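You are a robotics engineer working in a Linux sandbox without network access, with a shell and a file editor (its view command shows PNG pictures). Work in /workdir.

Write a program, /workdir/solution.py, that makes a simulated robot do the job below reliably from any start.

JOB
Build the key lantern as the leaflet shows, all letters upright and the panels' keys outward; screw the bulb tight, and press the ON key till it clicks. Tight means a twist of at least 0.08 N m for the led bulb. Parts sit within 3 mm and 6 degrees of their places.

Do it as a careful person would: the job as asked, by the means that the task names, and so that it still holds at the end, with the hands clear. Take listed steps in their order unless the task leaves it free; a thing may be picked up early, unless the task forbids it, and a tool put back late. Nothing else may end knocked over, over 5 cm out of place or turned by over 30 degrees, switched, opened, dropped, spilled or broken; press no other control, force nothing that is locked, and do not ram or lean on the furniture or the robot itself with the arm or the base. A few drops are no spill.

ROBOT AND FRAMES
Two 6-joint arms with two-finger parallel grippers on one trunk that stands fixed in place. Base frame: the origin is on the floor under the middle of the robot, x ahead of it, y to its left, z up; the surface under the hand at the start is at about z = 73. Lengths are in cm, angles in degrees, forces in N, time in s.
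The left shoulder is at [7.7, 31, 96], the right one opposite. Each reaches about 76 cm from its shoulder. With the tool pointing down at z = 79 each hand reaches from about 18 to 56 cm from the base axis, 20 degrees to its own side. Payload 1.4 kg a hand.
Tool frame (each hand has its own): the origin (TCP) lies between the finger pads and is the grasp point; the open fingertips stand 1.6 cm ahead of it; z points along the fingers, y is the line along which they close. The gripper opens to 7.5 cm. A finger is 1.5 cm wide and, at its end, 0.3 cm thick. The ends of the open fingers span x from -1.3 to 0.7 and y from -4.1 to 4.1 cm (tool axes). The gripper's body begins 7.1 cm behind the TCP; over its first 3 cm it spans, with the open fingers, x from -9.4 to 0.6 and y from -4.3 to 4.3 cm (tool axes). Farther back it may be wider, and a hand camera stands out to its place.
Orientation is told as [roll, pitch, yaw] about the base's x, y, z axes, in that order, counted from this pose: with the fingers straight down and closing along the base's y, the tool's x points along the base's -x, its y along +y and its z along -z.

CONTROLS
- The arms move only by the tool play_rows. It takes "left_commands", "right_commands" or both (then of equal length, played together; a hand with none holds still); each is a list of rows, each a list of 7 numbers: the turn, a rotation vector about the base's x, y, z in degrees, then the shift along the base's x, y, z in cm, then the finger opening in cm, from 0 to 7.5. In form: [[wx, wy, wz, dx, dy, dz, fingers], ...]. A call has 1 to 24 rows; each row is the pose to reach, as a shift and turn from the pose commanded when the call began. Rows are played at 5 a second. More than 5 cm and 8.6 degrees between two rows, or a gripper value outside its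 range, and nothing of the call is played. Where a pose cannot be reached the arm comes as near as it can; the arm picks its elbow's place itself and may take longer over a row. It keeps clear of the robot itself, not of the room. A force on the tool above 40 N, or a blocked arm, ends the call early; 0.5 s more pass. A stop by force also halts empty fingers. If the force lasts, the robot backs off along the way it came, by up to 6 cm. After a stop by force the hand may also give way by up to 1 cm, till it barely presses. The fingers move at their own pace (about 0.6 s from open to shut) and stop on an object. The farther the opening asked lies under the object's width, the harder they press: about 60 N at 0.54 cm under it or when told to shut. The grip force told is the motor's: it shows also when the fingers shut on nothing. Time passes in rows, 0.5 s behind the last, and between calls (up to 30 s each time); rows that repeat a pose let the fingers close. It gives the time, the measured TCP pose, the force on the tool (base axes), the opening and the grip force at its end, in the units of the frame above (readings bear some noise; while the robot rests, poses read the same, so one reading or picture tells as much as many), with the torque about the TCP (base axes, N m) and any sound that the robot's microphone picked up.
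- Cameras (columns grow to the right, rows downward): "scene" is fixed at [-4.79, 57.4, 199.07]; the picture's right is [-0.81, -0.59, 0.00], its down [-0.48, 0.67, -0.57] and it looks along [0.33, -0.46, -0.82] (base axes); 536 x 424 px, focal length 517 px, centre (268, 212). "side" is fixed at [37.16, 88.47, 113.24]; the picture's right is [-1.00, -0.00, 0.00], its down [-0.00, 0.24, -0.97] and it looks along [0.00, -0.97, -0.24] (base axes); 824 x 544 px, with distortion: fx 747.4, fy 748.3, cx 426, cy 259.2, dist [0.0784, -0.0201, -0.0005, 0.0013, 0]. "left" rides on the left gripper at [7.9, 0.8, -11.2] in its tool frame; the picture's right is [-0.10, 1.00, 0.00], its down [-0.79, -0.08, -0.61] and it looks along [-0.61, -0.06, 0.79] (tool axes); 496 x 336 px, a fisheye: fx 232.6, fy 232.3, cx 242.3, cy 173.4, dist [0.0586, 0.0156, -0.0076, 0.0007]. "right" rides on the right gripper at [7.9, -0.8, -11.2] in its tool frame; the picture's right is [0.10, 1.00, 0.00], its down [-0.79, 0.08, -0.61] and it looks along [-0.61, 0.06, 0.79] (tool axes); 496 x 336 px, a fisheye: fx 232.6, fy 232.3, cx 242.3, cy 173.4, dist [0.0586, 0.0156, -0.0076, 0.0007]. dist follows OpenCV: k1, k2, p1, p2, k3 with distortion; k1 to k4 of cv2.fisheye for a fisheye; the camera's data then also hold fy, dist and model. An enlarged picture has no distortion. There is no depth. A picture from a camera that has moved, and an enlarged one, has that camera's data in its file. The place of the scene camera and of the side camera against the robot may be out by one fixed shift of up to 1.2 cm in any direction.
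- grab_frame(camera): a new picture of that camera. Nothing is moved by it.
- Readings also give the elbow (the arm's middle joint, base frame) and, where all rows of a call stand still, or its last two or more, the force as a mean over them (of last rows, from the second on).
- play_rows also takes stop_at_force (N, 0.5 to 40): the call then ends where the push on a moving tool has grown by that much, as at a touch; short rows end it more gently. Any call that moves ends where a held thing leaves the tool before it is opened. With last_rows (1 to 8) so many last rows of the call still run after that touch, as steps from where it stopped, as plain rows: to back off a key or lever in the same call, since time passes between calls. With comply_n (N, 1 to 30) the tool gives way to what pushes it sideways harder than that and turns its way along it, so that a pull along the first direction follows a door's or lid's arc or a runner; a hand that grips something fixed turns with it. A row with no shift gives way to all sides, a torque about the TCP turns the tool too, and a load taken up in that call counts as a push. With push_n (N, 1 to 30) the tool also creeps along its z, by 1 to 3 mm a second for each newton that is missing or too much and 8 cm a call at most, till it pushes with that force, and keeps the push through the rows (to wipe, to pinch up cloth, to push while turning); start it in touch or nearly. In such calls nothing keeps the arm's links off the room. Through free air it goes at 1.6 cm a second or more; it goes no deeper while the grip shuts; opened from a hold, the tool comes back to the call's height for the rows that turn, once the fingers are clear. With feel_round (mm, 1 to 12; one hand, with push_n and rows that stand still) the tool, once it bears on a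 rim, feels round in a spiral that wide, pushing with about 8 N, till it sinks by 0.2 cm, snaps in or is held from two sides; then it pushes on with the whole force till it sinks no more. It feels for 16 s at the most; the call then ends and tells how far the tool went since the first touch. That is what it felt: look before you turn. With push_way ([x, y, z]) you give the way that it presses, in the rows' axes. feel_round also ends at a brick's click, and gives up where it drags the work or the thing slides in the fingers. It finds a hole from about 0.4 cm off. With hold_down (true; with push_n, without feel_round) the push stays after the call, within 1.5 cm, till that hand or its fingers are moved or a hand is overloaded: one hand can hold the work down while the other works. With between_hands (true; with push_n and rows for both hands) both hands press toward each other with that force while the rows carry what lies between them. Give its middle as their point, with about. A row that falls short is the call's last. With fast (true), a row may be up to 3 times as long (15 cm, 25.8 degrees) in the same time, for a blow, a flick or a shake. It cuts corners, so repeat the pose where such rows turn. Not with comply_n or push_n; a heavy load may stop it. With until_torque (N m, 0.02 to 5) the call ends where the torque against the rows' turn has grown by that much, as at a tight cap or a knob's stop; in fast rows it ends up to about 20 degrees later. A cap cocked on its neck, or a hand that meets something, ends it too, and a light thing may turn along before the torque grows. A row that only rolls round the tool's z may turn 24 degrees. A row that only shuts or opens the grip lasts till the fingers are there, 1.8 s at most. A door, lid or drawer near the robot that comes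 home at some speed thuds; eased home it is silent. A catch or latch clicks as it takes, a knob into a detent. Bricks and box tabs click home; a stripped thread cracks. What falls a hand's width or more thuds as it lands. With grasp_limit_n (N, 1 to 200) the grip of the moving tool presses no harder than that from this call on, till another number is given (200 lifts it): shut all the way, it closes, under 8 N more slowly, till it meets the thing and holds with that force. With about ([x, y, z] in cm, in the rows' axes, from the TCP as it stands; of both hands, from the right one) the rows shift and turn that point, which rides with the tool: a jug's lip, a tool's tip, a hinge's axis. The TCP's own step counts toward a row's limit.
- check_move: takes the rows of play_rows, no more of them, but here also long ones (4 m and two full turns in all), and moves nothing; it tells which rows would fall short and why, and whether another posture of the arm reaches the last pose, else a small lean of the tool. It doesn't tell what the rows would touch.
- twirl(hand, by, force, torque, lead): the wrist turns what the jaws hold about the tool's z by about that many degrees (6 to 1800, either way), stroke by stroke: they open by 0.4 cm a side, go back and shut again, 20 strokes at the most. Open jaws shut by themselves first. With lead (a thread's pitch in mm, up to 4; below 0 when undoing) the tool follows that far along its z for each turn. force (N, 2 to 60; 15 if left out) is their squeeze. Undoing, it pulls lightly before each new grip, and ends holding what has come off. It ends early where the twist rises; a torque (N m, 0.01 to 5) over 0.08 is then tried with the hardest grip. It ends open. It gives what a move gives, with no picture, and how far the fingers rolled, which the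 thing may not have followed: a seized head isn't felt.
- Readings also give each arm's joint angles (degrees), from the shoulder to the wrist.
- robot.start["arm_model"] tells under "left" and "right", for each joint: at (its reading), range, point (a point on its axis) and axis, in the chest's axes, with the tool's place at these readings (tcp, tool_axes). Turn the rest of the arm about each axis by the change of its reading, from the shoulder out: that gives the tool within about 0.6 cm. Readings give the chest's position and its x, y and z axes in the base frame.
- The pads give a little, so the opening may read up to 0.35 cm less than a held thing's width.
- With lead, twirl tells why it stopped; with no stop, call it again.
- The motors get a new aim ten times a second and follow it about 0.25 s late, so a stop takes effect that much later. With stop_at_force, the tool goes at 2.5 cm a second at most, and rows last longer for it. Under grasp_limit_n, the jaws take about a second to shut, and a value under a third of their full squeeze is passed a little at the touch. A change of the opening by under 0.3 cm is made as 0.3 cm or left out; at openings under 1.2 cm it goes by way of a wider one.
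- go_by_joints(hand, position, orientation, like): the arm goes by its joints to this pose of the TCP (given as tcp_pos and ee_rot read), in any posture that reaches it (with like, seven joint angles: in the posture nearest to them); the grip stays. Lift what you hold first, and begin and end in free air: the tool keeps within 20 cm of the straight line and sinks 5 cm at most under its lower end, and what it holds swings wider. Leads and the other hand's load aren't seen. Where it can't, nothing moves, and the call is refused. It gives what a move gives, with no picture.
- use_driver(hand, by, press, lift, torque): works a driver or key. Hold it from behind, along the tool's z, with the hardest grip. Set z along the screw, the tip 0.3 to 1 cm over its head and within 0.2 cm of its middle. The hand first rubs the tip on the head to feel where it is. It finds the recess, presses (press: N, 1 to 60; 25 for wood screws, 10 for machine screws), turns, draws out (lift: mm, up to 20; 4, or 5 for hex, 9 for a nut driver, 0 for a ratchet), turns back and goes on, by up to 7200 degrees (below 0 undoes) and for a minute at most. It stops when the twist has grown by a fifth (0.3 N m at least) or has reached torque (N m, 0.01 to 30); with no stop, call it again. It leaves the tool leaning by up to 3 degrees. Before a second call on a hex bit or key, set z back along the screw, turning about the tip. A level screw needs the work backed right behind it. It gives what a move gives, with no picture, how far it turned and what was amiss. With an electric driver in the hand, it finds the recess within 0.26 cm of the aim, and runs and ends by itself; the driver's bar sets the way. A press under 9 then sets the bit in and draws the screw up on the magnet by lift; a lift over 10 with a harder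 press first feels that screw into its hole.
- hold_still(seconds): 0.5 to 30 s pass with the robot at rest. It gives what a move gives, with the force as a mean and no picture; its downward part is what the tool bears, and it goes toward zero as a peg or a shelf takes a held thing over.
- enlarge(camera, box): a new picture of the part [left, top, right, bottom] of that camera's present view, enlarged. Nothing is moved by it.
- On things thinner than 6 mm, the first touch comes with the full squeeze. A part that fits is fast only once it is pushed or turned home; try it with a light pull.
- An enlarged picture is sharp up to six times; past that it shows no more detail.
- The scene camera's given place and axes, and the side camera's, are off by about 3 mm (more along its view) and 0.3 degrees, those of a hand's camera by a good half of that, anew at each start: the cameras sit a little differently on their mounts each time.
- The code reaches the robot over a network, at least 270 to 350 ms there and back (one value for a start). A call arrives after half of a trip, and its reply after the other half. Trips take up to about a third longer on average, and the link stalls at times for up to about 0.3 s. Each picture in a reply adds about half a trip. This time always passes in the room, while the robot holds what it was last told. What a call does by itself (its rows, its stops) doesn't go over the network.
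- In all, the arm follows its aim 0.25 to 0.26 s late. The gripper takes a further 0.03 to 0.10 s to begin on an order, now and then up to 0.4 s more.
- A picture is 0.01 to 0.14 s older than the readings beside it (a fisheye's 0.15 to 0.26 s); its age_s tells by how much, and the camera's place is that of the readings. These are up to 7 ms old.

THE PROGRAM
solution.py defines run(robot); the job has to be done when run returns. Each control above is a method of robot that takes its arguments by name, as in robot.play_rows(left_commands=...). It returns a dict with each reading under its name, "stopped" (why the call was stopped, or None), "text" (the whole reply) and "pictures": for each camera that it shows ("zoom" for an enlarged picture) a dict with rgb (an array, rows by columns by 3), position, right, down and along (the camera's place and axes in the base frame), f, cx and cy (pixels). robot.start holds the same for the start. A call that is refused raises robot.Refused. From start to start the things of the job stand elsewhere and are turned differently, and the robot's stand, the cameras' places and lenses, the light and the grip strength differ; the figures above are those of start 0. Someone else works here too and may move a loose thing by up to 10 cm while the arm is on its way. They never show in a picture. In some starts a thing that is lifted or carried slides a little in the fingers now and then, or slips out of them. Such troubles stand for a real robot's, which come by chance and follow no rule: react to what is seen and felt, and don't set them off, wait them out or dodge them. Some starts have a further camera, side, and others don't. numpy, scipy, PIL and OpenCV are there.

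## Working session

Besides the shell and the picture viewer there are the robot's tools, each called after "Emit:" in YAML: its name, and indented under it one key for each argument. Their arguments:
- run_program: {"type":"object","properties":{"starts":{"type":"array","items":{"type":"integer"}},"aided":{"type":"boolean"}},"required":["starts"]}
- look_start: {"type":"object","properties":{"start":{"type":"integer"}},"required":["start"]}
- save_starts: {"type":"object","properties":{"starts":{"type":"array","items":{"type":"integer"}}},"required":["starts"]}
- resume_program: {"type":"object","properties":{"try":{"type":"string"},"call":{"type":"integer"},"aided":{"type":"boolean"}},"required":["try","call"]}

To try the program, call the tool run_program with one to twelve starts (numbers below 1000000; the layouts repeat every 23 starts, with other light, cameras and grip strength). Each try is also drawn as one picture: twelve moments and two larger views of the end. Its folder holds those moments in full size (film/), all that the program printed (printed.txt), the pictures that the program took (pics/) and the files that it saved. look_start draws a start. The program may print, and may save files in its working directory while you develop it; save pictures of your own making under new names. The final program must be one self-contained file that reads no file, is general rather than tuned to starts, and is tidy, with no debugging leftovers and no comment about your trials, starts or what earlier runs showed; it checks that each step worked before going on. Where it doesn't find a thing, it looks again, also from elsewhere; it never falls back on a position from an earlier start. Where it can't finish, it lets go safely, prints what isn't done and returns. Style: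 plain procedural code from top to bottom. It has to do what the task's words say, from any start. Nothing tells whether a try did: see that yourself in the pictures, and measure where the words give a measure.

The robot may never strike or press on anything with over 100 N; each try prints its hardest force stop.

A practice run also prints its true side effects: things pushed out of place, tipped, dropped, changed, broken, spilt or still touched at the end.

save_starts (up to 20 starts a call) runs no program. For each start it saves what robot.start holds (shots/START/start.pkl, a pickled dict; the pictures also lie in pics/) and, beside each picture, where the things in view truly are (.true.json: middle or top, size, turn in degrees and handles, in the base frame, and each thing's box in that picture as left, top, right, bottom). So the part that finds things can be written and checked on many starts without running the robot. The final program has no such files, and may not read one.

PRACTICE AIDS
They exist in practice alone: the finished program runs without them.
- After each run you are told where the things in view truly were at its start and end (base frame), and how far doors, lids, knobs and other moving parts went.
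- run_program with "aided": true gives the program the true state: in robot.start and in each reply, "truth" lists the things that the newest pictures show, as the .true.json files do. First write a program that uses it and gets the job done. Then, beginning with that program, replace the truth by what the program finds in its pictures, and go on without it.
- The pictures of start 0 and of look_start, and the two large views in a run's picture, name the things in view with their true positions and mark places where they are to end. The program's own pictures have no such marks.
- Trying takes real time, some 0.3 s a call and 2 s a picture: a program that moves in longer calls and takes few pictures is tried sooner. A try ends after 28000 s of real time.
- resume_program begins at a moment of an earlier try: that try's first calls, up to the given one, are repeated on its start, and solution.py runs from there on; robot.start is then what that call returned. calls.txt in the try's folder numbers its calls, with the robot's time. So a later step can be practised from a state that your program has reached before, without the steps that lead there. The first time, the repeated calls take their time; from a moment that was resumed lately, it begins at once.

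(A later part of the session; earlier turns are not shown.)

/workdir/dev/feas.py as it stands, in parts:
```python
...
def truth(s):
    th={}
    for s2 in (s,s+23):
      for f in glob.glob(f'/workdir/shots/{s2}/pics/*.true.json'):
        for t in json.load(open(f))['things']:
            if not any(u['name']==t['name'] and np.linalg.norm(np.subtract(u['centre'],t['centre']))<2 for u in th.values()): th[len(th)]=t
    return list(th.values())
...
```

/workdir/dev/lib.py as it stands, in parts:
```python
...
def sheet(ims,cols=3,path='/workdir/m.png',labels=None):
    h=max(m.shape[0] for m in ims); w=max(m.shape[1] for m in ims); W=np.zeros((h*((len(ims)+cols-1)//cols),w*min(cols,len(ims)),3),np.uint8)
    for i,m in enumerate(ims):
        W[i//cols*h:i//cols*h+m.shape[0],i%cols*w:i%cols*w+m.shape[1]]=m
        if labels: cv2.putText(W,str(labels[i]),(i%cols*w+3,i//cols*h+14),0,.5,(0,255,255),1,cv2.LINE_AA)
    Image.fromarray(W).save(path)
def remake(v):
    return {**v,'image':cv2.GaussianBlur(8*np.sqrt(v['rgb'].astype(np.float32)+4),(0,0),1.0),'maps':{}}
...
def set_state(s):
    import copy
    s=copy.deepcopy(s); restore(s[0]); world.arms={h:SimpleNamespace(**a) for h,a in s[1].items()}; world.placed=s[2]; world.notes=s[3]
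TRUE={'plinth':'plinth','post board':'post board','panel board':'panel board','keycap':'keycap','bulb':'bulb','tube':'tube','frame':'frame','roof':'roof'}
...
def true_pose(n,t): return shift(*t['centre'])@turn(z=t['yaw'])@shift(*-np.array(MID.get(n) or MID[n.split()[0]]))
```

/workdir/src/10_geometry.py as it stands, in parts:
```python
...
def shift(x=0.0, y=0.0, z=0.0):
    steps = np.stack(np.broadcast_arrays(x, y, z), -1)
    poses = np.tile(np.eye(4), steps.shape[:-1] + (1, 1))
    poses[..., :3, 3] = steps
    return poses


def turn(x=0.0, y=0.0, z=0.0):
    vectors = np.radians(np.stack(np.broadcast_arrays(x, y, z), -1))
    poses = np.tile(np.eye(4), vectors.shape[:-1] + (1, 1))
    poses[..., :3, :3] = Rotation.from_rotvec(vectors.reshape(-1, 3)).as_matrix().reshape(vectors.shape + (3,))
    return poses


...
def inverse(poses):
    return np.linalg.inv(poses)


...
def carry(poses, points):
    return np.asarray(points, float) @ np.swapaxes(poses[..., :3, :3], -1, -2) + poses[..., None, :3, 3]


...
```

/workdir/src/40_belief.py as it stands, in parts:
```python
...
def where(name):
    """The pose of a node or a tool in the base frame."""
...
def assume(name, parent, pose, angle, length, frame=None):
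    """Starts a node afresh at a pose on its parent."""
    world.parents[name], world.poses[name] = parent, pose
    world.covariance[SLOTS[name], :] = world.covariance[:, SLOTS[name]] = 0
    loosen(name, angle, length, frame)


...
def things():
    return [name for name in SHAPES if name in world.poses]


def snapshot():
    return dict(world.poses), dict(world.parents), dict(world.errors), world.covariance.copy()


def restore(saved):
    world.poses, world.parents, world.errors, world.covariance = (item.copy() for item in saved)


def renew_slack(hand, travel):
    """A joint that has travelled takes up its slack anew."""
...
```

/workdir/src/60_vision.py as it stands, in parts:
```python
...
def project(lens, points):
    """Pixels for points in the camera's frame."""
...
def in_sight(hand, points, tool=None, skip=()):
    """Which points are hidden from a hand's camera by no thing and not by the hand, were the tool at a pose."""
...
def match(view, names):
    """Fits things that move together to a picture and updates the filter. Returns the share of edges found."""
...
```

Emit:
run_program:
  starts: [47,48,50,51,52,56,59,60,61,62,64,68]
  aided: true

```text
start 47: the program ran to its end; ended at 49 s after 38 calls; force stops 0; side effects: none; picture: runs/019_start47/film.png
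truly, at the start (base frame, cm): lantern plinth middle [47.7, -7.4, 75.7], turned -85.0 degrees; frosted tube middle [54.3, 3.5, 77.1], turned 62.0 degrees; corner post middle [60.9, -29.1, 81.1], turned 96.0 degrees; corner post middle [61.4, -34.6, 81.1], turned 6.0 degrees; corner post middle [62.0, -40.2, 81.1], turned 96.0 degrees; corner post middle [62.6, -45.8, 81.1], turned -174.0 degrees; cream key panel middle [43.1, 26.1, 79.4], turned -88.0 degrees; red key panel middle [48.5, 26.3, 79.4], turned -88.0 degrees; cream key panel middle [59.2, 26.7, 79.4], turned -88.0 degrees; red key panel middle [53.9, 26.5, 79.4], turned -88.0 degrees; top frame middle [51.3, -26.9, 74.5], turned 11.0 degrees; lantern roof middle [41.8, -52.5, 75.4], turned 42.0 degrees; led bulb middle [34.4, 35.2, 74.4], turned -140.0 degrees; red keycap middle [36.8, -31.7, 73.7], turned 35.0 degrees; post board middle [53.0, -38.3, 74.5], turned -84.0 degrees
truly, at the end (base frame, cm): lantern plinth middle [47.7, -7.4, 75.7], turned -85.0 degrees; frosted tube middle [54.3, 3.5, 77.1], turned 62.0 degrees; corner post middle [60.9, -29.1, 81.1], turned 96.0 degrees; corner post middle [61.4, -34.6, 81.1], turned 6.0 degrees; corner post middle [62.0, -40.2, 81.1], turned 96.0 degrees; corner post middle [62.6, -45.8, 81.1], turned -174.0 degrees; cream key panel middle [43.1, 26.1, 79.4], turned -88.0 degrees; red key panel middle [48.5, 26.3, 79.4], turned -88.0 degrees; cream key panel middle [59.2, 26.7, 79.4], turned -88.0 degrees; red key panel middle [53.9, 26.5, 79.4], turned -88.0 degrees; top frame middle [51.3, -26.9, 74.5], turned 11.0 degrees; lantern roof middle [41.8, -52.5, 75.4], turned 42.0 degrees; led bulb middle [34.4, 35.2, 74.4], turned -140.0 degrees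; red keycap middle [36.8, -31.7, 73.7], turned 35.0 degrees; post board middle [53.0, -38.3, 74.5], turned -84.0 degrees

start 48: the program ran to its end; ended at 49 s after 38 calls; force stops 0; side effects: none; picture: runs/019_start48/film.png
truly, at the start (base frame, cm): lantern plinth middle [45.6, -2.5, 75.7], turned -110.0 degrees; frosted tube middle [55.8, 22.0, 77.9], turned -18.0 degrees; corner post middle [53.5, -20.6, 81.1], turned 90.0 degrees; corner post middle [53.5, -26.2, 81.1], turned 0.0 degrees; corner post middle [53.5, -31.8, 81.1], turned 90.0 degrees; corner post middle [53.5, -37.4, 81.1], turned 180.0 degrees; cream key panel middle [36.2, 34.1, 79.4], turned -95.0 degrees; red key panel middle [41.6, 33.6, 79.4], turned -95.0 degrees; cream key panel middle [52.3, 32.6, 79.4], turned -95.0 degrees; red key panel middle [46.9, 33.1, 79.4], turned -95.0 degrees; top frame middle [40.8, -23.8, 74.5], turned -90.0 degrees; lantern roof middle [31.7, -36.9, 75.4], turned -172.0 degrees; led bulb middle [25.4, 28.4, 74.4], turned 40.0 degrees; red keycap middle [58.2, -41.2, 73.9], turned -9.0 degrees; post board middle [44.8, -29.0, 74.5], turned -90.0 degrees; panel board middle [44.5, 28.3, 74.9], turned -95.0 degrees
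truly, at the end (base frame, cm): lantern plinth middle [45.6, -2.5, 75.7], turned -110.0 degrees; frosted tube middle [55.8, 22.0, 77.9], turned -18.0 degrees; corner post middle [53.5, -20.6, 81.1], turned 90.0 degrees; corner post middle [53.5, -26.2, 81.1], turned 0.0 degrees; corner post middle [53.5, -31.8, 81.1], turned 90.0 degrees; corner post middle [53.5, -37.4, 81.1], turned 180.0 degrees; cream key panel middle [36.2, 34.1, 79.4], turned -95.0 degrees; red key panel middle [41.6, 33.6, 79.4], turned -95.0 degrees; cream key panel middle [52.3, 32.6, 79.4], turned -95.0 degrees; red key panel middle [46.9, 33.1, 79.4], turned -95.0 degrees; top frame middle [40.8, -23.8, 74.5], turned -90.0 degrees; lantern roof middle [31.7, -36.9, 75.4], turned -172.0 degrees; led bulb middle [25.4, 28.4, 74.4], turned 40.0 degrees; red keycap middle [58.2, -41.2, 73.9], turned -9.0 degrees; panel board middle [44.5, 28.3, 74.9], turned -95.0 degrees; post board middle [44.8, -29.0, 74.5], turned -90.0 degrees

start 50: the program ran to its end; ended at 50 s after 38 calls; force stops 0; side effects: none; picture: runs/019_start50/film.png
truly, at the start (base frame, cm): lantern plinth middle [49.7, 2.5, 75.7], turned -128.0 degrees; frosted tube middle [55.3, 23.6, 77.9], turned -146.0 degrees; corner post middle [53.5, -20.6, 81.1], turned 90.0 degrees; corner post middle [53.5, -26.2, 81.1], turned 0.0 degrees; corner post middle [53.5, -31.8, 81.1], turned 90.0 degrees; corner post middle [53.5, -37.4, 81.1], turned 180.0 degrees; cream key panel middle [36.0, 33.0, 79.4], turned -90.0 degrees; red key panel middle [41.4, 33.0, 79.4], turned -90.0 degrees; cream key panel middle [52.2, 33.0, 79.4], turned -90.0 degrees; red key panel middle [46.8, 33.0, 79.4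], turned -90.0 degrees; top frame middle [33.7, -18.7, 74.3], turned -20.0 degrees; lantern roof middle [31.0, -39.4, 75.3], turned 52.0 degrees; led bulb middle [30.7, 42.0, 74.4], turned 127.0 degrees; red keycap middle [57.2, -42.5, 74.0], turned -65.0 degrees; panel board middle [44.8, 28.0, 74.9], turned -90.0 degrees; post board middle [44.8, -29.0, 74.5], turned -90.0 degrees
truly, at the end (base frame, cm): lantern plinth middle [49.7, 2.5, 75.7], turned -128.0 degrees; frosted tube middle [55.3, 23.6, 77.9], turned -146.0 degrees; corner post middle [53.5, -20.6, 81.1], turned 90.0 degrees; corner post middle [53.5, -26.2, 81.1], turned 0.0 degrees; corner post middle [53.5, -31.8, 81.1], turned 90.0 degrees; corner post middle [53.5, -37.4, 81.1], turned 180.0 degrees; cream key panel middle [36.0, 33.0, 79.4], turned -90.0 degrees; red key panel middle [41.4, 33.0, 79.4], turned -90.0 degrees; cream key panel middle [52.2, 33.0, 79.4], turned -90.0 degrees; red key panel middle [46.8, 33.0, 79.4], turned -90.0 degrees; top frame middle [33.7, -18.7, 74.3], turned -20.0 degrees; lantern roof middle [31.0, -39.4, 75.3], turned 52.0 degrees; led bulb middle [30.7, 42.0, 74.4], turned 127.0 degrees; red keycap middle [57.2, -42.5, 74.0], turned -65.0 degrees; panel board middle [44.8, 28.0, 74.9], turned -90.0 degrees; post board middle [44.8, -29.0, 74.5], turned -90.0 degrees

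start 51: the program ran to its end; ended at 49 s after 38 calls; force stops 0; side effects: none; picture: runs/019_start51/film.png
truly, at the start (base frame, cm): lantern plinth middle [52.7, -10.7, 75.7], turned -149.0 degrees; frosted tube middle [64.3, 7.4, 77.2], turned 39.0 degrees; corner post middle [58.1, -34.0, 81.1], turned 86.0 degrees; corner post middle [57.6, -39.6, 81.1], turned -4.0 degrees; corner post middle [57.2, -45.2, 81.1], turned 86.0 degrees; corner post middle [56.8, -50.8, 81.1], turned 176.0 degrees; cream key panel middle [40.3, 24.4, 79.4], turned -96.0 degrees; red key panel middle [45.7, 23.8, 79.4], turned -96.0 degrees; cream key panel middle [56.4, 22.6, 79.4], turned -96.0 degrees; red key panel middle [51.1, 23.2, 79.4], turned -96.0 degrees; top frame middle [48.3, -34.9, 74.5], turned -100.0 degrees; lantern roof middle [38.3, -52.0, 75.5], turned -32.0 degrees; led bulb middle [35.6, 5.2, 74.4], turned -68.0 degrees; red keycap middle [50.1, -52.0, 74.6], turned 7.0 degrees; post board middle [48.7, -41.7, 74.5], turned -94.0 degrees; panel board middle [48.5, 18.4, 74.9], turned -96.0 degrees
truly, at the end (base frame, cm): lantern plinth middle [52.7, -10.7, 75.7], turned -149.0 degrees; frosted tube middle [64.3, 7.4, 77.2], turned 39.0 degrees; corner post middle [58.1, -34.0, 81.1], turned 86.0 degrees; corner post middle [57.6, -39.6, 81.1], turned -4.0 degrees; corner post middle [57.2, -45.2, 81.1], turned 86.0 degrees; corner post middle [56.8, -50.8, 81.1], turned 176.0 degrees; cream key panel middle [40.3, 24.4, 79.4], turned -96.0 degrees; red key panel middle [45.7, 23.8, 79.4], turned -96.0 degrees; cream key panel middle [56.4, 22.6, 79.4], turned -96.0 degrees; red key panel middle [51.1, 23.2, 79.4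], turned -96.0 degrees; top frame middle [48.3, -34.9, 74.5], turned -100.0 degrees; lantern roof middle [38.3, -52.0, 75.5], turned -32.0 degrees; led bulb middle [35.6, 5.2, 74.4], turned -68.0 degrees; red keycap middle [50.1, -52.0, 74.6], turned 7.0 degrees; post board middle [48.7, -41.7, 74.5], turned -94.0 degrees

start 52: the program ran to its end; ended at 47 s after 38 calls; force stops 0; side effects: none; picture: runs/019_start52/film.png
truly, at the start (base frame, cm): lantern plinth middle [49.2, -10.3, 75.7], turned -41.0 degrees; frosted tube middle [59.4, 4.7, 75.4], turned 0.0 degrees; corner post middle [62.4, -34.9, 81.1], turned 79.0 degrees; corner post middle [61.3, -40.3, 81.1], turned -11.0 degrees; corner post middle [60.3, -45.8, 81.1], turned 79.0 degrees; corner post middle [59.2, -51.3, 81.1], turned 169.0 degrees; cream key panel middle [42.7, 27.2, 79.4], turned -89.0 degrees; red key panel middle [48.1, 27.3, 79.4], turned -89.0 degrees; cream key panel middle [58.9, 27.5, 79.4], turned -89.0 degrees; red key panel middle [53.5, 27.4, 79.4], turned -89.0 degrees; top frame middle [49.3, -35.5, 74.5], turned -101.0 degrees; lantern roof middle [43.9, -47.7, 75.5], turned -101.0 degrees; led bulb middle [48.7, 6.6, 74.4], turned -35.0 degrees; red keycap middle [50.0, -50.5, 74.6], turned 168.0 degrees; panel board middle [51.5, 22.4, 74.9], turned -89.0 degrees; post board middle [52.3, -41.4, 74.5], turned -101.0 degrees
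truly, at the end (base frame, cm): lantern plinth middle [49.2, -10.3, 75.7], turned -41.0 degrees; frosted tube middle [59.4, 4.7, 75.4], turned 0.0 degrees; corner post middle [62.4, -34.9, 81.1], turned 79.0 degrees; corner post middle [61.3, -40.3, 81.1], turned -11.0 degrees; corner post middle [60.3, -45.8, 81.1], turned 79.0 degrees; corner post middle [59.2, -51.3, 81.1], turned 169.0 degrees; cream key panel middle [42.7, 27.2, 79.4], turned -89.0 degrees; red key panel middle [48.1, 27.3, 79.4], turned -89.0 degrees; cream key panel middle [58.9, 27.5, 79.4], turned -89.0 degrees; red key panel middle [53.5, 27.4, 79.4], turned -89.0 degrees; top frame middle [49.3, -35.5, 74.5], turned -101.0 degrees; lantern roof middle [43.9, -47.7, 75.5], turned -101.0 degrees; led bulb middle [48.7, 6.6, 74.4], turned -35.0 degrees; red keycap middle [50.0, -50.5, 74.6], turned 168.0 degrees; post board middle [52.3, -41.4, 74.5], turned -101.0 degrees

start 56: the program ran to its end; ended at 50 s after 38 calls; force stops 0; side effects: none; picture: runs/019_start56/film.png
truly, at the start (base frame, cm): lantern plinth middle [46.1, -9.2, 75.7], turned -33.0 degrees; frosted tube middle [52.9, 15.2, 77.9], turned -97.0 degrees; corner post middle [61.0, -31.3, 81.1], turned 87.0 degrees; corner post middle [60.6, -36.9, 81.1], turned -3.0 degrees; corner post middle [60.3, -42.5, 81.1], turned 87.0 degrees; corner post middle [60.0, -48.1, 81.1], turned 177.0 degrees; cream key panel middle [42.4, 26.3, 79.4], turned -97.0 degrees; red key panel middle [47.7, 25.6, 79.4], turned -97.0 degrees; cream key panel middle [58.4, 24.2, 79.4], turned -97.0 degrees; red key panel middle [53.1, 24.9, 79.4], turned -97.0 degrees; top frame middle [40.6, -32.4,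 74.5], turned -176.0 degrees; lantern roof middle [46.1, -52.2, 75.4], turned 129.0 degrees; led bulb middle [38.8, 13.7, 75.3], turned -140.0 degrees; red keycap middle [55.7, -43.7, 74.6], turned -7.0 degrees; post board middle [51.8, -39.2, 74.5], turned -93.0 degrees; panel board middle [50.4, 20.2, 74.9], turned -97.0 degrees
truly, at the end (base frame, cm): lantern plinth middle [46.1, -9.2, 75.7], turned -33.0 degrees; frosted tube middle [52.9, 15.2, 77.9], turned -97.0 degrees; corner post middle [61.0, -31.3, 81.1], turned 87.0 degrees; corner post middle [60.6, -36.9, 81.1], turned -3.0 degrees; corner post middle [60.3, -42.5, 81.1], turned 87.0 degrees; corner post middle [60.0, -48.1, 81.1], turned 177.0 degrees; cream key panel middle [42.4, 26.3, 79.4], turned -97.0 degrees; red key panel middle [47.7, 25.6, 79.4], turned -97.0 degrees; cream key panel middle [58.4, 24.2, 79.4], turned -97.0 degrees; red key panel middle [53.1, 24.9, 79.4], turned -97.0 degrees; top frame middle [40.6, -32.4, 74.5], turned -176.0 degrees; lantern roof middle [46.1, -52.2, 75.4], turned 129.0 degrees; led bulb middle [38.8, 13.7, 75.3], turned -140.0 degrees; red keycap middle [55.7, -43.7, 74.6], turned -7.0 degrees; post board middle [51.8, -39.2, 74.5], turned -93.0 degrees

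start 59: the program ran to its end; ended at 45 s after 38 calls; force stops 0; side effects: none; picture: runs/019_start59/film.png
truly, at the start (base frame, cm): lantern plinth middle [45.8, -7.0, 75.7], turned -112.0 degrees; frosted tube middle [35.5, 25.9, 77.5], turned -92.0 degrees; corner post middle [56.5, -30.4, 81.1], turned 109.0 degrees; corner post middle [58.3, -35.7, 81.1], turned 19.0 degrees; corner post middle [60.2, -41.0, 81.1], turned 109.0 degrees; corner post middle [62.0, -46.3, 81.1], turned -161.0 degrees; cream key panel middle [41.0, 23.0, 79.4], turned -90.0 degrees; red key panel middle [46.4, 23.0, 79.4], turned -90.0 degrees; cream key panel middle [57.2, 23.0, 79.4], turned -90.0 degrees; red key panel middle [51.8, 23.0, 79.4], turned -90.0 degrees; top frame middle [40.0, -39.2, 74.5], turned 26.0 degrees; lantern roof middle [47.3, -57.6, 75.3], turned 147.0 degrees; led bulb middle [41.5, 31.9, 74.4], turned 37.0 degrees; red keycap middle [56.2, -45.1, 74.6], turned -2.0 degrees; post board middle [51.0, -41.2, 74.5], turned -71.0 degrees
truly, at the end (base frame, cm): lantern plinth middle [45.8, -7.0, 75.7], turned -112.0 degrees; frosted tube middle [35.5, 25.9, 77.5], turned -92.0 degrees; corner post middle [56.5, -30.4, 81.1], turned 109.0 degrees; corner post middle [58.3, -35.7, 81.1], turned 19.0 degrees; corner post middle [60.2, -41.0, 81.1], turned 109.0 degrees; corner post middle [62.0, -46.3, 81.1], turned -161.0 degrees; cream key panel middle [41.0, 23.0, 79.4], turned -90.0 degrees; red key panel middle [46.4, 23.0, 79.4], turned -90.0 degrees; cream key panel middle [57.2, 23.0, 79.4], turned -90.0 degrees; red key panel middle [51.8, 23.0, 79.4], turned -90.0 degrees; top frame middle [40.0, -39.2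, 74.5], turned 26.0 degrees; lantern roof middle [47.3, -57.6, 75.3], turned 147.0 degrees; led bulb middle [41.5, 31.9, 74.4], turned 37.0 degrees; red keycap middle [56.2, -45.1, 74.6], turned -2.0 degrees; post board middle [51.0, -41.2, 74.5], turned -71.0 degrees

start 60: the program ran to its end; ended at 51 s after 38 calls; force stops 0; side effects: none; picture: runs/019_start60/film.png
truly, at the start (base frame, cm): lantern plinth middle [48.7, -2.9, 75.7], turned 13.0 degrees; frosted tube middle [43.3, 17.3, 77.9], turned 105.0 degrees; corner post middle [53.5, -20.6, 81.1], turned 90.0 degrees; corner post middle [53.5, -26.2, 81.1], turned 0.0 degrees; corner post middle [53.5, -31.8, 81.1], turned 90.0 degrees; corner post middle [53.5, -37.4, 81.1], turned 180.0 degrees; cream key panel middle [35.8, 29.1, 79.4], turned -91.0 degrees; red key panel middle [41.2, 29.0, 79.4], turned -91.0 degrees; cream key panel middle [51.9, 28.7, 79.4], turned -91.0 degrees; red key panel middle [46.5, 28.8, 79.4], turned -91.0 degrees; top frame middle [35.2, -26.5, 74.5], turned 47.0 degrees; lantern roof middle [34.0, -42.8, 75.3], turned 91.0 degrees; led bulb middle [31.6, 18.0, 75.0], turned -161.0 degrees; red keycap middle [59.3, -20.5, 73.9], turned 96.0 degrees; post board middle [44.8, -29.0, 74.5], turned -90.0 degrees; panel board middle [44.4, 23.9, 74.9], turned -91.0 degrees
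truly, at the end (base frame, cm): lantern plinth middle [48.7, -2.9, 75.7], turned 13.0 degrees; frosted tube middle [43.3, 17.3, 77.9], turned 105.0 degrees; corner post middle [53.5, -20.6, 81.1], turned 90.0 degrees; corner post middle [53.5, -26.2, 81.1], turned 0.0 degrees; corner post middle [53.5, -31.8, 81.1], turned 90.0 degrees; corner post middle [53.5, -37.4, 81.1], turned 180.0 degrees; cream key panel middle [35.8, 29.1, 79.4], turned -91.0 degrees; red key panel middle [41.2, 29.0, 79.4], turned -91.0 degrees; cream key panel middle [51.9, 28.7, 79.4], turned -91.0 degrees; red key panel middle [46.5, 28.8, 79.4], turned -91.0 degrees; top frame middle [35.2, -26.5, 74.5], turned 47.0 degrees; lantern roof middle [34.0, -42.8, 75.3], turned 91.0 degrees; led bulb middle [31.6, 18.0, 75.0], turned -161.0 degrees; red keycap middle [59.3, -20.5, 73.9], turned 96.0 degrees; panel board middle [44.4, 23.9, 74.9], turned -91.0 degrees; post board middle [44.8, -29.0, 74.5], turned -90.0 degrees

start 61: the program ran to its end; ended at 47 s after 38 calls; force stops 0; side effects: none; picture: runs/019_start61/film.png
truly, at the start (base frame, cm): lantern plinth middle [50.0, -10.5, 75.7], turned 100.0 degrees; frosted tube middle [60.8, 4.6, 75.4], turned 88.0 degrees; corner post middle [57.5, -35.3, 81.1], turned 86.0 degrees; corner post middle [57.1, -40.9, 81.1], turned -4.0 degrees; corner post middle [56.7, -46.5, 81.1], turned 86.0 degrees; corner post middle [56.3, -52.1, 81.1], turned 176.0 degrees; cream key panel middle [37.2, 22.6, 79.4], turned -99.0 degrees; red key panel middle [42.6, 21.8, 79.4], turned -99.0 degrees; cream key panel middle [53.2, 20.2, 79.4], turned -99.0 degrees; red key panel middle [47.9, 21.0, 79.4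], turned -99.0 degrees; top frame middle [37.7, -32.8, 74.4], turned -14.0 degrees; lantern roof middle [40.0, -55.5, 75.5], turned 118.0 degrees; led bulb middle [34.5, 7.5, 75.3], turned -95.0 degrees; red keycap middle [49.3, -44.6, 74.6], turned 118.0 degrees; post board middle [48.2, -43.1, 74.5], turned -94.0 degrees; panel board middle [45.1, 16.4, 74.9], turned -99.0 degrees
truly, at the end (base frame, cm): lantern plinth middle [50.0, -10.5, 75.7], turned 100.0 degrees; frosted tube middle [60.8, 4.6, 75.4], turned 88.0 degrees; corner post middle [57.5, -35.3, 81.1], turned 86.0 degrees; corner post middle [57.1, -40.9, 81.1], turned -4.0 degrees; corner post middle [56.7, -46.5, 81.1], turned 86.0 degrees; corner post middle [56.3, -52.1, 81.1], turned 176.0 degrees; cream key panel middle [37.2, 22.6, 79.4], turned -99.0 degrees; red key panel middle [42.6, 21.8, 79.4], turned -99.0 degrees; cream key panel middle [53.2, 20.2, 79.4], turned -99.0 degrees; red key panel middle [47.9, 21.0, 79.4], turned -99.0 degrees; top frame middle [37.7, -32.8, 74.4], turned -14.0 degrees; lantern roof middle [40.0, -55.5, 75.5], turned 118.0 degrees; led bulb middle [34.5, 7.5, 75.3], turned -95.0 degrees; red keycap middle [49.3, -44.6, 74.6], turned 118.0 degrees; post board middle [48.2, -43.1, 74.5], turned -94.0 degrees

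start 62: the program ran to its end; ended at 48 s after 38 calls; force stops 0; side effects: none; picture: runs/019_start62/film.png
truly, at the start (base frame, cm): lantern plinth middle [49.1, -5.2, 75.7], turned 175.0 degrees; frosted tube middle [42.6, 18.6, 77.9], turned 59.0 degrees; corner post middle [53.5, -25.6, 81.1], turned 90.0 degrees; corner post middle [53.5, -31.2, 81.1], turned 0.0 degrees; corner post middle [53.5, -36.8, 81.1], turned 90.0 degrees; corner post middle [53.5, -42.4, 81.1], turned 180.0 degrees; cream key panel middle [36.8, 29.2, 79.4], turned -94.0 degrees; red key panel middle [42.1, 28.9, 79.4], turned -94.0 degrees; cream key panel middle [52.9, 28.2, 79.4], turned -94.0 degrees; red key panel middle [47.5, 28.5, 79.4], turned -94.0 degrees; top frame middle [36.4, -22.8, 74.5], turned -95.0 degrees; lantern roof middle [33.8, -47.5, 75.4], turned 12.0 degrees; led bulb middle [56.5, 43.0, 74.4], turned -56.0 degrees; red keycap middle [52.8, -48.7, 73.9], turned -77.0 degrees; post board middle [44.8, -34.0, 74.5], turned -90.0 degrees; panel board middle [45.2, 23.7, 74.9], turned -94.0 degrees
truly, at the end (base frame, cm): lantern plinth middle [49.1, -5.2, 75.7], turned 175.0 degrees; frosted tube middle [42.6, 18.6, 77.9], turned 59.0 degrees; corner post middle [53.5, -25.6, 81.1], turned 90.0 degrees; corner post middle [53.5, -31.2, 81.1], turned 0.0 degrees; corner post middle [53.5, -36.8, 81.1], turned 90.0 degrees; corner post middle [53.5, -42.4, 81.1], turned 180.0 degrees; cream key panel middle [36.8, 29.2, 79.4], turned -94.0 degrees; red key panel middle [42.1, 28.9, 79.4], turned -94.0 degrees; cream key panel middle [52.9, 28.2, 79.4], turned -94.0 degrees; red key panel middle [47.5, 28.5, 79.4],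 turned -94.0 degrees; top frame middle [36.4, -22.8, 74.5], turned -95.0 degrees; lantern roof middle [33.8, -47.5, 75.4], turned 12.0 degrees; led bulb middle [56.5, 43.0, 74.4], turned -56.0 degrees; red keycap middle [52.8, -48.7, 73.9], turned -77.0 degrees; post board middle [44.8, -34.0, 74.5], turned -90.0 degrees; panel board middle [45.2, 23.7, 74.9], turned -94.0 degrees

start 64: the program ran to its end; ended at 46 s after 38 calls; force stops 0; side effects: none; picture: runs/019_start64/film.png
truly, at the start (base frame, cm): lantern plinth middle [47.0, 4.5, 75.7], turned -138.0 degrees; frosted tube middle [46.5, 23.8, 77.9], turned -128.0 degrees; corner post middle [52.4, -16.4, 81.1], turned 87.0 degrees; corner post middle [52.1, -22.0, 81.1], turned -3.0 degrees; corner post middle [51.9, -27.6, 81.1], turned 87.0 degrees; corner post middle [51.6, -33.2, 81.1], turned 177.0 degrees; cream key panel middle [38.5, 40.3, 79.4], turned -89.0 degrees; red key panel middle [43.9, 40.4, 79.4], turned -89.0 degrees; cream key panel middle [54.7, 40.5, 79.4], turned -89.0 degrees; red key panel middle [49.3, 40.4, 79.4], turned -89.0 degrees; top frame middle [41.5, -16.3, 74.5], turned -175.0 degrees; lantern roof middle [31.3, -35.7, 75.5], turned -47.0 degrees; led bulb middle [32.2, 17.1, 74.4], turned 13.0 degrees; red keycap middle [43.8, -38.6, 73.9], turned 96.0 degrees; post board middle [43.3, -24.4, 74.5], turned -93.0 degrees; panel board middle [47.3, 35.4, 74.9], turned -89.0 degrees
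truly, at the end (base frame, cm): lantern plinth middle [47.0, 4.5, 75.7], turned -138.0 degrees; frosted tube middle [46.5, 23.8, 77.9], turned -128.0 degrees; corner post middle [52.4, -16.4, 81.1], turned 87.0 degrees; corner post middle [52.1, -22.0, 81.1], turned -3.0 degrees; corner post middle [51.9, -27.6, 81.1], turned 87.0 degrees; corner post middle [51.6, -33.2, 81.1], turned 177.0 degrees; cream key panel middle [38.5, 40.3, 79.4], turned -89.0 degrees; red key panel middle [43.9, 40.4, 79.4], turned -89.0 degrees; cream key panel middle [54.7, 40.5, 79.4], turned -89.0 degrees; red key panel middle [49.3, 40.4, 79.4], turned -89.0 degrees; top frame middle [41.5, -16.3, 74.5], turned -175.0 degrees; lantern roof middle [31.3, -35.7, 75.5], turned -47.0 degrees; led bulb middle [32.2, 17.1, 74.4], turned 13.0 degrees; red keycap middle [43.8, -38.6, 73.9], turned 96.0 degrees; panel board middle [47.3, 35.4, 74.9], turned -89.0 degrees; post board middle [43.3, -24.4, 74.5], turned -93.0 degrees

start 68: the program ran to its end; ended at 48 s after 38 calls; force stops 0; side effects: none; picture: runs/019_start68/film.png
truly, at the start (base frame, cm): lantern plinth middle [50.0, -8.9, 75.7], turned 134.0 degrees; frosted tube middle [59.3, 8.7, 77.9], turned 65.0 degrees; corner post middle [60.8, -30.7, 81.1], turned 87.0 degrees; corner post middle [60.6, -36.3, 81.1], turned -3.0 degrees; corner post middle [60.3, -41.9, 81.1], turned 87.0 degrees; corner post middle [60.0, -47.4, 81.1], turned 177.0 degrees; cream key panel middle [44.2, 28.5, 79.4], turned -100.0 degrees; red key panel middle [49.5, 27.6, 79.4], turned -100.0 degrees; cream key panel middle [60.2, 25.6, 79.4], turned -100.0 degrees; red key panel middle [54.9, 26.6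, 79.4], turned -100.0 degrees; top frame middle [49.8, -31.6, 74.5], turned -77.0 degrees; lantern roof middle [39.8, -48.6, 75.5], turned -146.0 degrees; led bulb middle [47.6, 15.8, 75.3], turned -165.0 degrees; red keycap middle [54.4, -43.0, 74.6], turned -106.0 degrees; post board middle [51.7, -38.7, 74.5], turned -93.0 degrees
truly, at the end (base frame, cm): lantern plinth middle [50.0, -8.9, 75.7], turned 134.0 degrees; frosted tube middle [59.3, 8.7, 77.9], turned 65.0 degrees; corner post middle [60.8, -30.7, 81.1], turned 87.0 degrees; corner post middle [60.6, -36.3, 81.1], turned -3.0 degrees; corner post middle [60.3, -41.9, 81.1], turned 87.0 degrees; corner post middle [60.0, -47.4, 81.1], turned 177.0 degrees; cream key panel middle [44.2, 28.5, 79.4], turned -100.0 degrees; red key panel middle [49.5, 27.6, 79.4], turned -100.0 degrees; cream key panel middle [60.2, 25.6, 79.4], turned -100.0 degrees; red key panel middle [54.9, 26.6, 79.4], turned -100.0 degrees; top frame middle [49.8, -31.6, 74.5], turned -77.0 degrees; lantern roof middle [39.8, -48.6, 75.5], turned -146.0 degrees; led bulb middle [47.6, 15.8, 75.3], turned -165.0 degrees; red keycap middle [54.4, -43.0, 74.6], turned -106.0 degrees; post board middle [51.7, -38.7, 74.5], turned -93.0 degrees
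```

```bash
cd /workdir/dev && python - <<'E'
from lib import *
S=[47,48,50,51,52,56,59,60,61,62,64,68]; ims=[]
for k,s in enumerate(S):
    L=pickle.load(open(f'/workdir/runs/019_start{s}/log.pkl','rb'))
    ims.append(L[[2,4,10,12,0,8][k%6]][1]['rgb'])
sheet(ims,4,labels=S)
E
```

```text
(no output)
```

View /workdir/m.png

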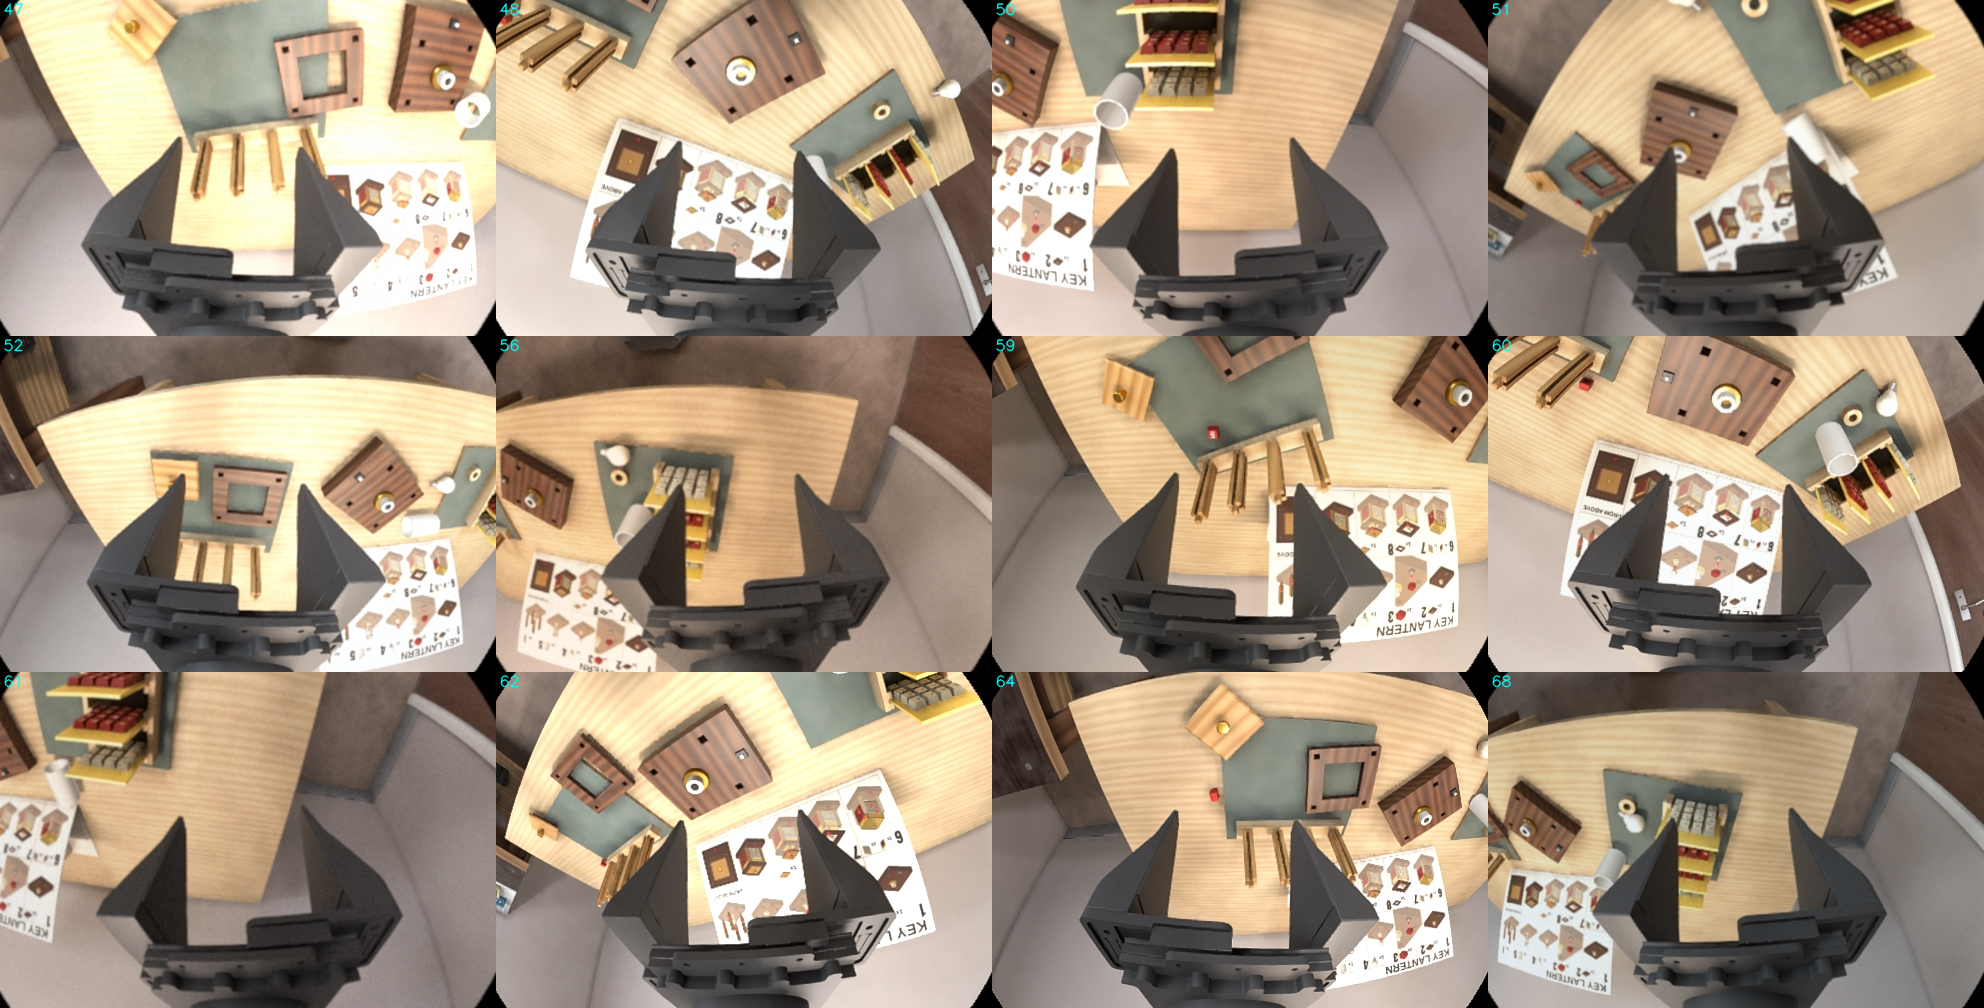

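```bash
cd /workdir/dev && cat > b1.py <<'E'
from lib import *
S=[47,48,50,51,52,56,59,60,61,62,64,68]
def load(s):
    L=pickle.load(open(f'/workdir/runs/019_start{s}/log.pkl','rb')); th=pickle.load(open(f'/workdir/runs/019_start{s}/truth.pkl','rb'))
    return L,th
def resume_view(item):
    keep=snapshot(); set_state(item[2]); restore(keep)
    for h in HANDS: renew_slack(h,np.full(6,99.))
    return remake(item[1])
def feats(rgb):
    l=np.log(rgb.astype(np.float32)+8); return np.stack([l[...,0]-l[...,1],l[...,2]-l[...,1],l[...,1]],-1)
if __name__=='__main__':
  out={}
  for s in S:
    L,th=load(s); set_state(L[0][2]); g=lambda n:[t for t in th if TRUE[n] in t['name']]
    if s==47: print({t['name']:(t['size'],t['centre'],t['yaw'],t['tilt']) for t in th if 'leaf' in t['name']})
    for n in TRUE:
        if g(n): assume(n,None,true_pose(n,g(n)[0]),.3,.1)
    for i,(n,a) in enumerate(zip(POSTS,(180,90,180,270))): assume(n,'post board',shift(-8.4+5.6*i,8.73,2.05)@turn(z=a),.5,.08)
    if 'panel board' in world.poses:
      for n,y in zip(PANELS,PANEL_ROWS): assume(n,'panel board',shift(-5,y)@turn(x=2),.6,.1)
    qs=[]
    for it in L[::2]:
        v=resume_view(it); h=v['hand']; ok=False
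        for n in (['post board','plinth'] if h=='right' else ['panel board','plinth']):
            if n in world.poses:
                a=snapshot(); q=match(v,[n]); qs.append(q); ok|=q>.4
                if q<.4: restore(a)
        if not ok: continue
        F=feats(v['rgb']); cam=inverse(where(CAMERAS[h]))
        def samp(P,skip=()):
            at=project(v,carry(cam,P)).astype(int); k=(at>2).all(1)&(at<(494,334)).all(1); k[k]=in_sight(h,P[k],skip=skip); return F[at[k,1],at[k,0]]
        P=np.c_[random.uniform(33,64,600),random.uniform(-60,45,600),np.full(600,73.05)]; T=samp(P); ref=np.median(T,0)
        out.setdefault('ref',[]).append(ref[None]); out.setdefault('table',[]).append(T-ref)
        for n in things():
            for c,w,P in SHAPES[n]['spots']:
                if w>0 and n not in('bulb','tube','keycap'): out.setdefault(c+' '+n.split()[0],[]).append(samp(carry(where(n),P),[] if 'board' in n or n=='plinth' else [n])-ref)
        for n,r in (('bulb',.5),('tube',1.),('keycap',.25)):
            if n in world.poses: out.setdefault(n,[]).append(samp(np.array(g(n)[0]['centre'])+random.normal(size=(20,3))*r*.6,[n])-ref)
    print(s,np.array(qs),world.errors['right'][0],world.errors['left'][0])
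  for k,x in out.items():
    x=np.concatenate(x); print('%-14s'%k,len(x),*np.percentile(x,[5,25,50,75,95],axis=0).T)
  pickle.dump(out,open('cols.pkl','wb'))
E
time python b1.py
```

```text
{'lantern leaflet': ([42.0, 19.3, 26.5], [81.1, -5.7, 86.3], -91.0, 0)}
47 [0.58 0.78 0.83 0.69 0.7  0.68 0.65 0.79 0.74 0.79 0.73 0.85 0.92 0.81 0.7  0.78] [ 0.12  1.56 -1.42  3.17  0.27 -2.  ] [ 0.02 -0.46 -0.37  0.71 -0.84 -5.57]
48 [0.81 0.79 0.88 0.78 0.83 0.8  0.81 0.82 0.79 0.85 0.89 0.98 0.9  0.84 0.76 0.83] [-0.58  0.21 -0.07  1.41 -0.53  1.85] [-0.82  1.34 -0.83  1.71 -0.89  3.22]
50 [0.73 0.79 0.87 0.7  0.73 0.82 0.78 0.8  0.72 0.83 0.86 0.78 0.92 0.81 0.63 0.84] [ 0.1  -2.27 -0.35 -2.68 -1.29 -3.12] [ 0.36 -0.32 -0.31  0.29  1.46 -1.46]
51 [0.75 0.83 0.89 0.85 0.72 0.81 0.65 0.83 0.75 0.82 0.72 0.76 0.84 0.8  0.71 0.85] [-0.72  0.27 -0.22  1.49 -2.45 -1.18] [-0.64  1.16 -1.24  3.   -0.44  0.99]
52 [0.63 0.8  0.88 0.79 0.6  0.75 0.76 0.79 0.75 0.79 0.63 0.89 0.8  0.79 0.72 0.69] [ 0.35  1.17 -1.11  2.37  1.69  1.65] [-0.35 -1.17 -0.6   0.02 -0.85  0.78]
56 [0.68 0.81 0.88 0.78 0.76 0.56 0.79 0.85 0.73 0.82 0.69 0.86 0.84 0.77 0.75 0.81] [-0.02 -1.78 -0.39 -1.64 -0.46  0.21] [-0.06  0.56 -1.26  3.19  0.96 -0.96]
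59 [0.78 0.78 0.89 0.8  0.88 0.76 0.78 0.83 0.65 0.81 0.81 0.91 0.84 0.84 0.72 0.86] [ 1.17 -0.86  0.54 -0.11  3.93  0.23] [-0.    0.85 -0.68  1.99  0.62 -1.41]
60 [0.8  0.84 0.9  0.76 0.68 0.81 0.82 0.83 0.81 0.83 0.8  0.86 0.96 0.84 0.74 0.84] [ 0.64 -1.74 -0.03 -2.18 -0.6   1.57] [-0.32  0.67 -0.87  2.15  0.45 -2.23]
61 [0.75 0.84 0.88 0.78 0.   0.33 0.76 0.82 0.68 0.79 0.61 0.86 0.74 0.73 0.7  0.77] [-0.07 -3.   -0.62 -4.08  0.7  -0.42] [-1.17  0.84 -1.38  1.46 -3.18 -1.85]
62 [0.76 0.81 0.87 0.77 0.78 0.77 0.82 0.82 0.76 0.86 0.81 0.84 0.97 0.84 0.71 0.8 ] [-0.63  0.29 -0.82  0.1  -2.29 -1.05] [-0.89 -0.29 -0.86  1.14 -2.08  1.23]
64 [0.84 0.83 0.85 0.83 0.9  0.87 0.79 0.88 0.77 0.85 0.86 0.77 0.75 0.78 0.72 0.79] [-0.32 -0.78 -0.59 -0.67 -0.99 -0.39] [-0.7  -0.99  0.2  -1.6  -2.15  1.52]
68 [0.7  0.85 0.87 0.82 0.71 0.78 0.7  0.81 0.68 0.88 0.8  0.81 0.89 0.84 0.67 0.76] [ 0.44  0.54 -0.88  1.09  0.69 -4.3 ] [-0.42 -0.63 -1.19  0.89 -1.58 -1.6 ]
ref            95 [0.03 0.12 0.14 0.16 0.19] [-0.27 -0.25 -0.24 -0.23 -0.21] [5.2  5.28 5.34 5.42 5.54]
table          14820 [-0.07 -0.02  0.    0.02  0.06] [-0.03 -0.01  0.    0.01  0.05] [-0.32 -0.07  0.    0.05  0.11]
walnut plinth  2335 [0.06 0.13 0.17 0.21 0.29] [-0.05 -0.01  0.02  0.05  0.1 ] [-0.78 -0.66 -0.57 -0.47 -0.29]
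white plinth   611 [-0.17 -0.14 -0.12 -0.1  -0.02] [0.19 0.21 0.22 0.23 0.25] [0.01 0.1  0.17 0.21 0.26]
green post     1822 [-0.21 -0.18 -0.16 -0.11 -0.02] [0.07 0.12 0.14 0.15 0.16] [-0.71 -0.51 -0.43 -0.36 -0.29]
green panel    1645 [-0.21 -0.18 -0.16 -0.13 -0.04] [0.07 0.12 0.14 0.15 0.18] [-0.96 -0.61 -0.37 -0.32 -0.27]
yellow panel   4044 [-0.1  -0.    0.04  0.07  0.15] [-0.58 -0.51 -0.44 -0.3  -0.07] [-0.36 -0.19 -0.09  0.    0.13]
walnut frame   1654 [0.04 0.09 0.15 0.2  0.26] [-0.04  0.    0.04  0.07  0.11] [-0.9  -0.75 -0.58 -0.4  -0.27]
beech roof     1130 [0.03 0.09 0.12 0.15 0.23] [-0.38 -0.2  -0.17 -0.13 -0.05] [-0.75 -0.26 -0.19 -0.11 -0.02]
brass roof     325 [0.07 0.16 0.24 0.33 0.41] [-1.18 -0.94 -0.69 -0.47 -0.18] [-0.94 -0.76 -0.6  -0.43 -0.15]
beech post     1284 [0.07 0.1  0.14 0.21 0.29] [-0.51 -0.28 -0.2  -0.17 -0.12] [-1.42 -0.86 -0.57 -0.41 -0.28]
bulb           969 [-0.17 -0.14 -0.12 -0.08 -0.02] [0.1  0.16 0.21 0.23 0.26] [-0.15  0.08  0.15  0.22  0.28]
tube           1187 [-0.15 -0.13 -0.12 -0.09 -0.  ] [0.09 0.19 0.2  0.21 0.24] [-0.3   0.01  0.08  0.15  0.23]
keycap         771 [0.13 0.5  0.78 0.9  1.03] [-0.03  0.06  0.11  0.14  0.18] [-1.73 -1.38 -1.06 -0.7  -0.09]
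real	0m11.165s
user	0m21.620s
sys	0m0.288s
```

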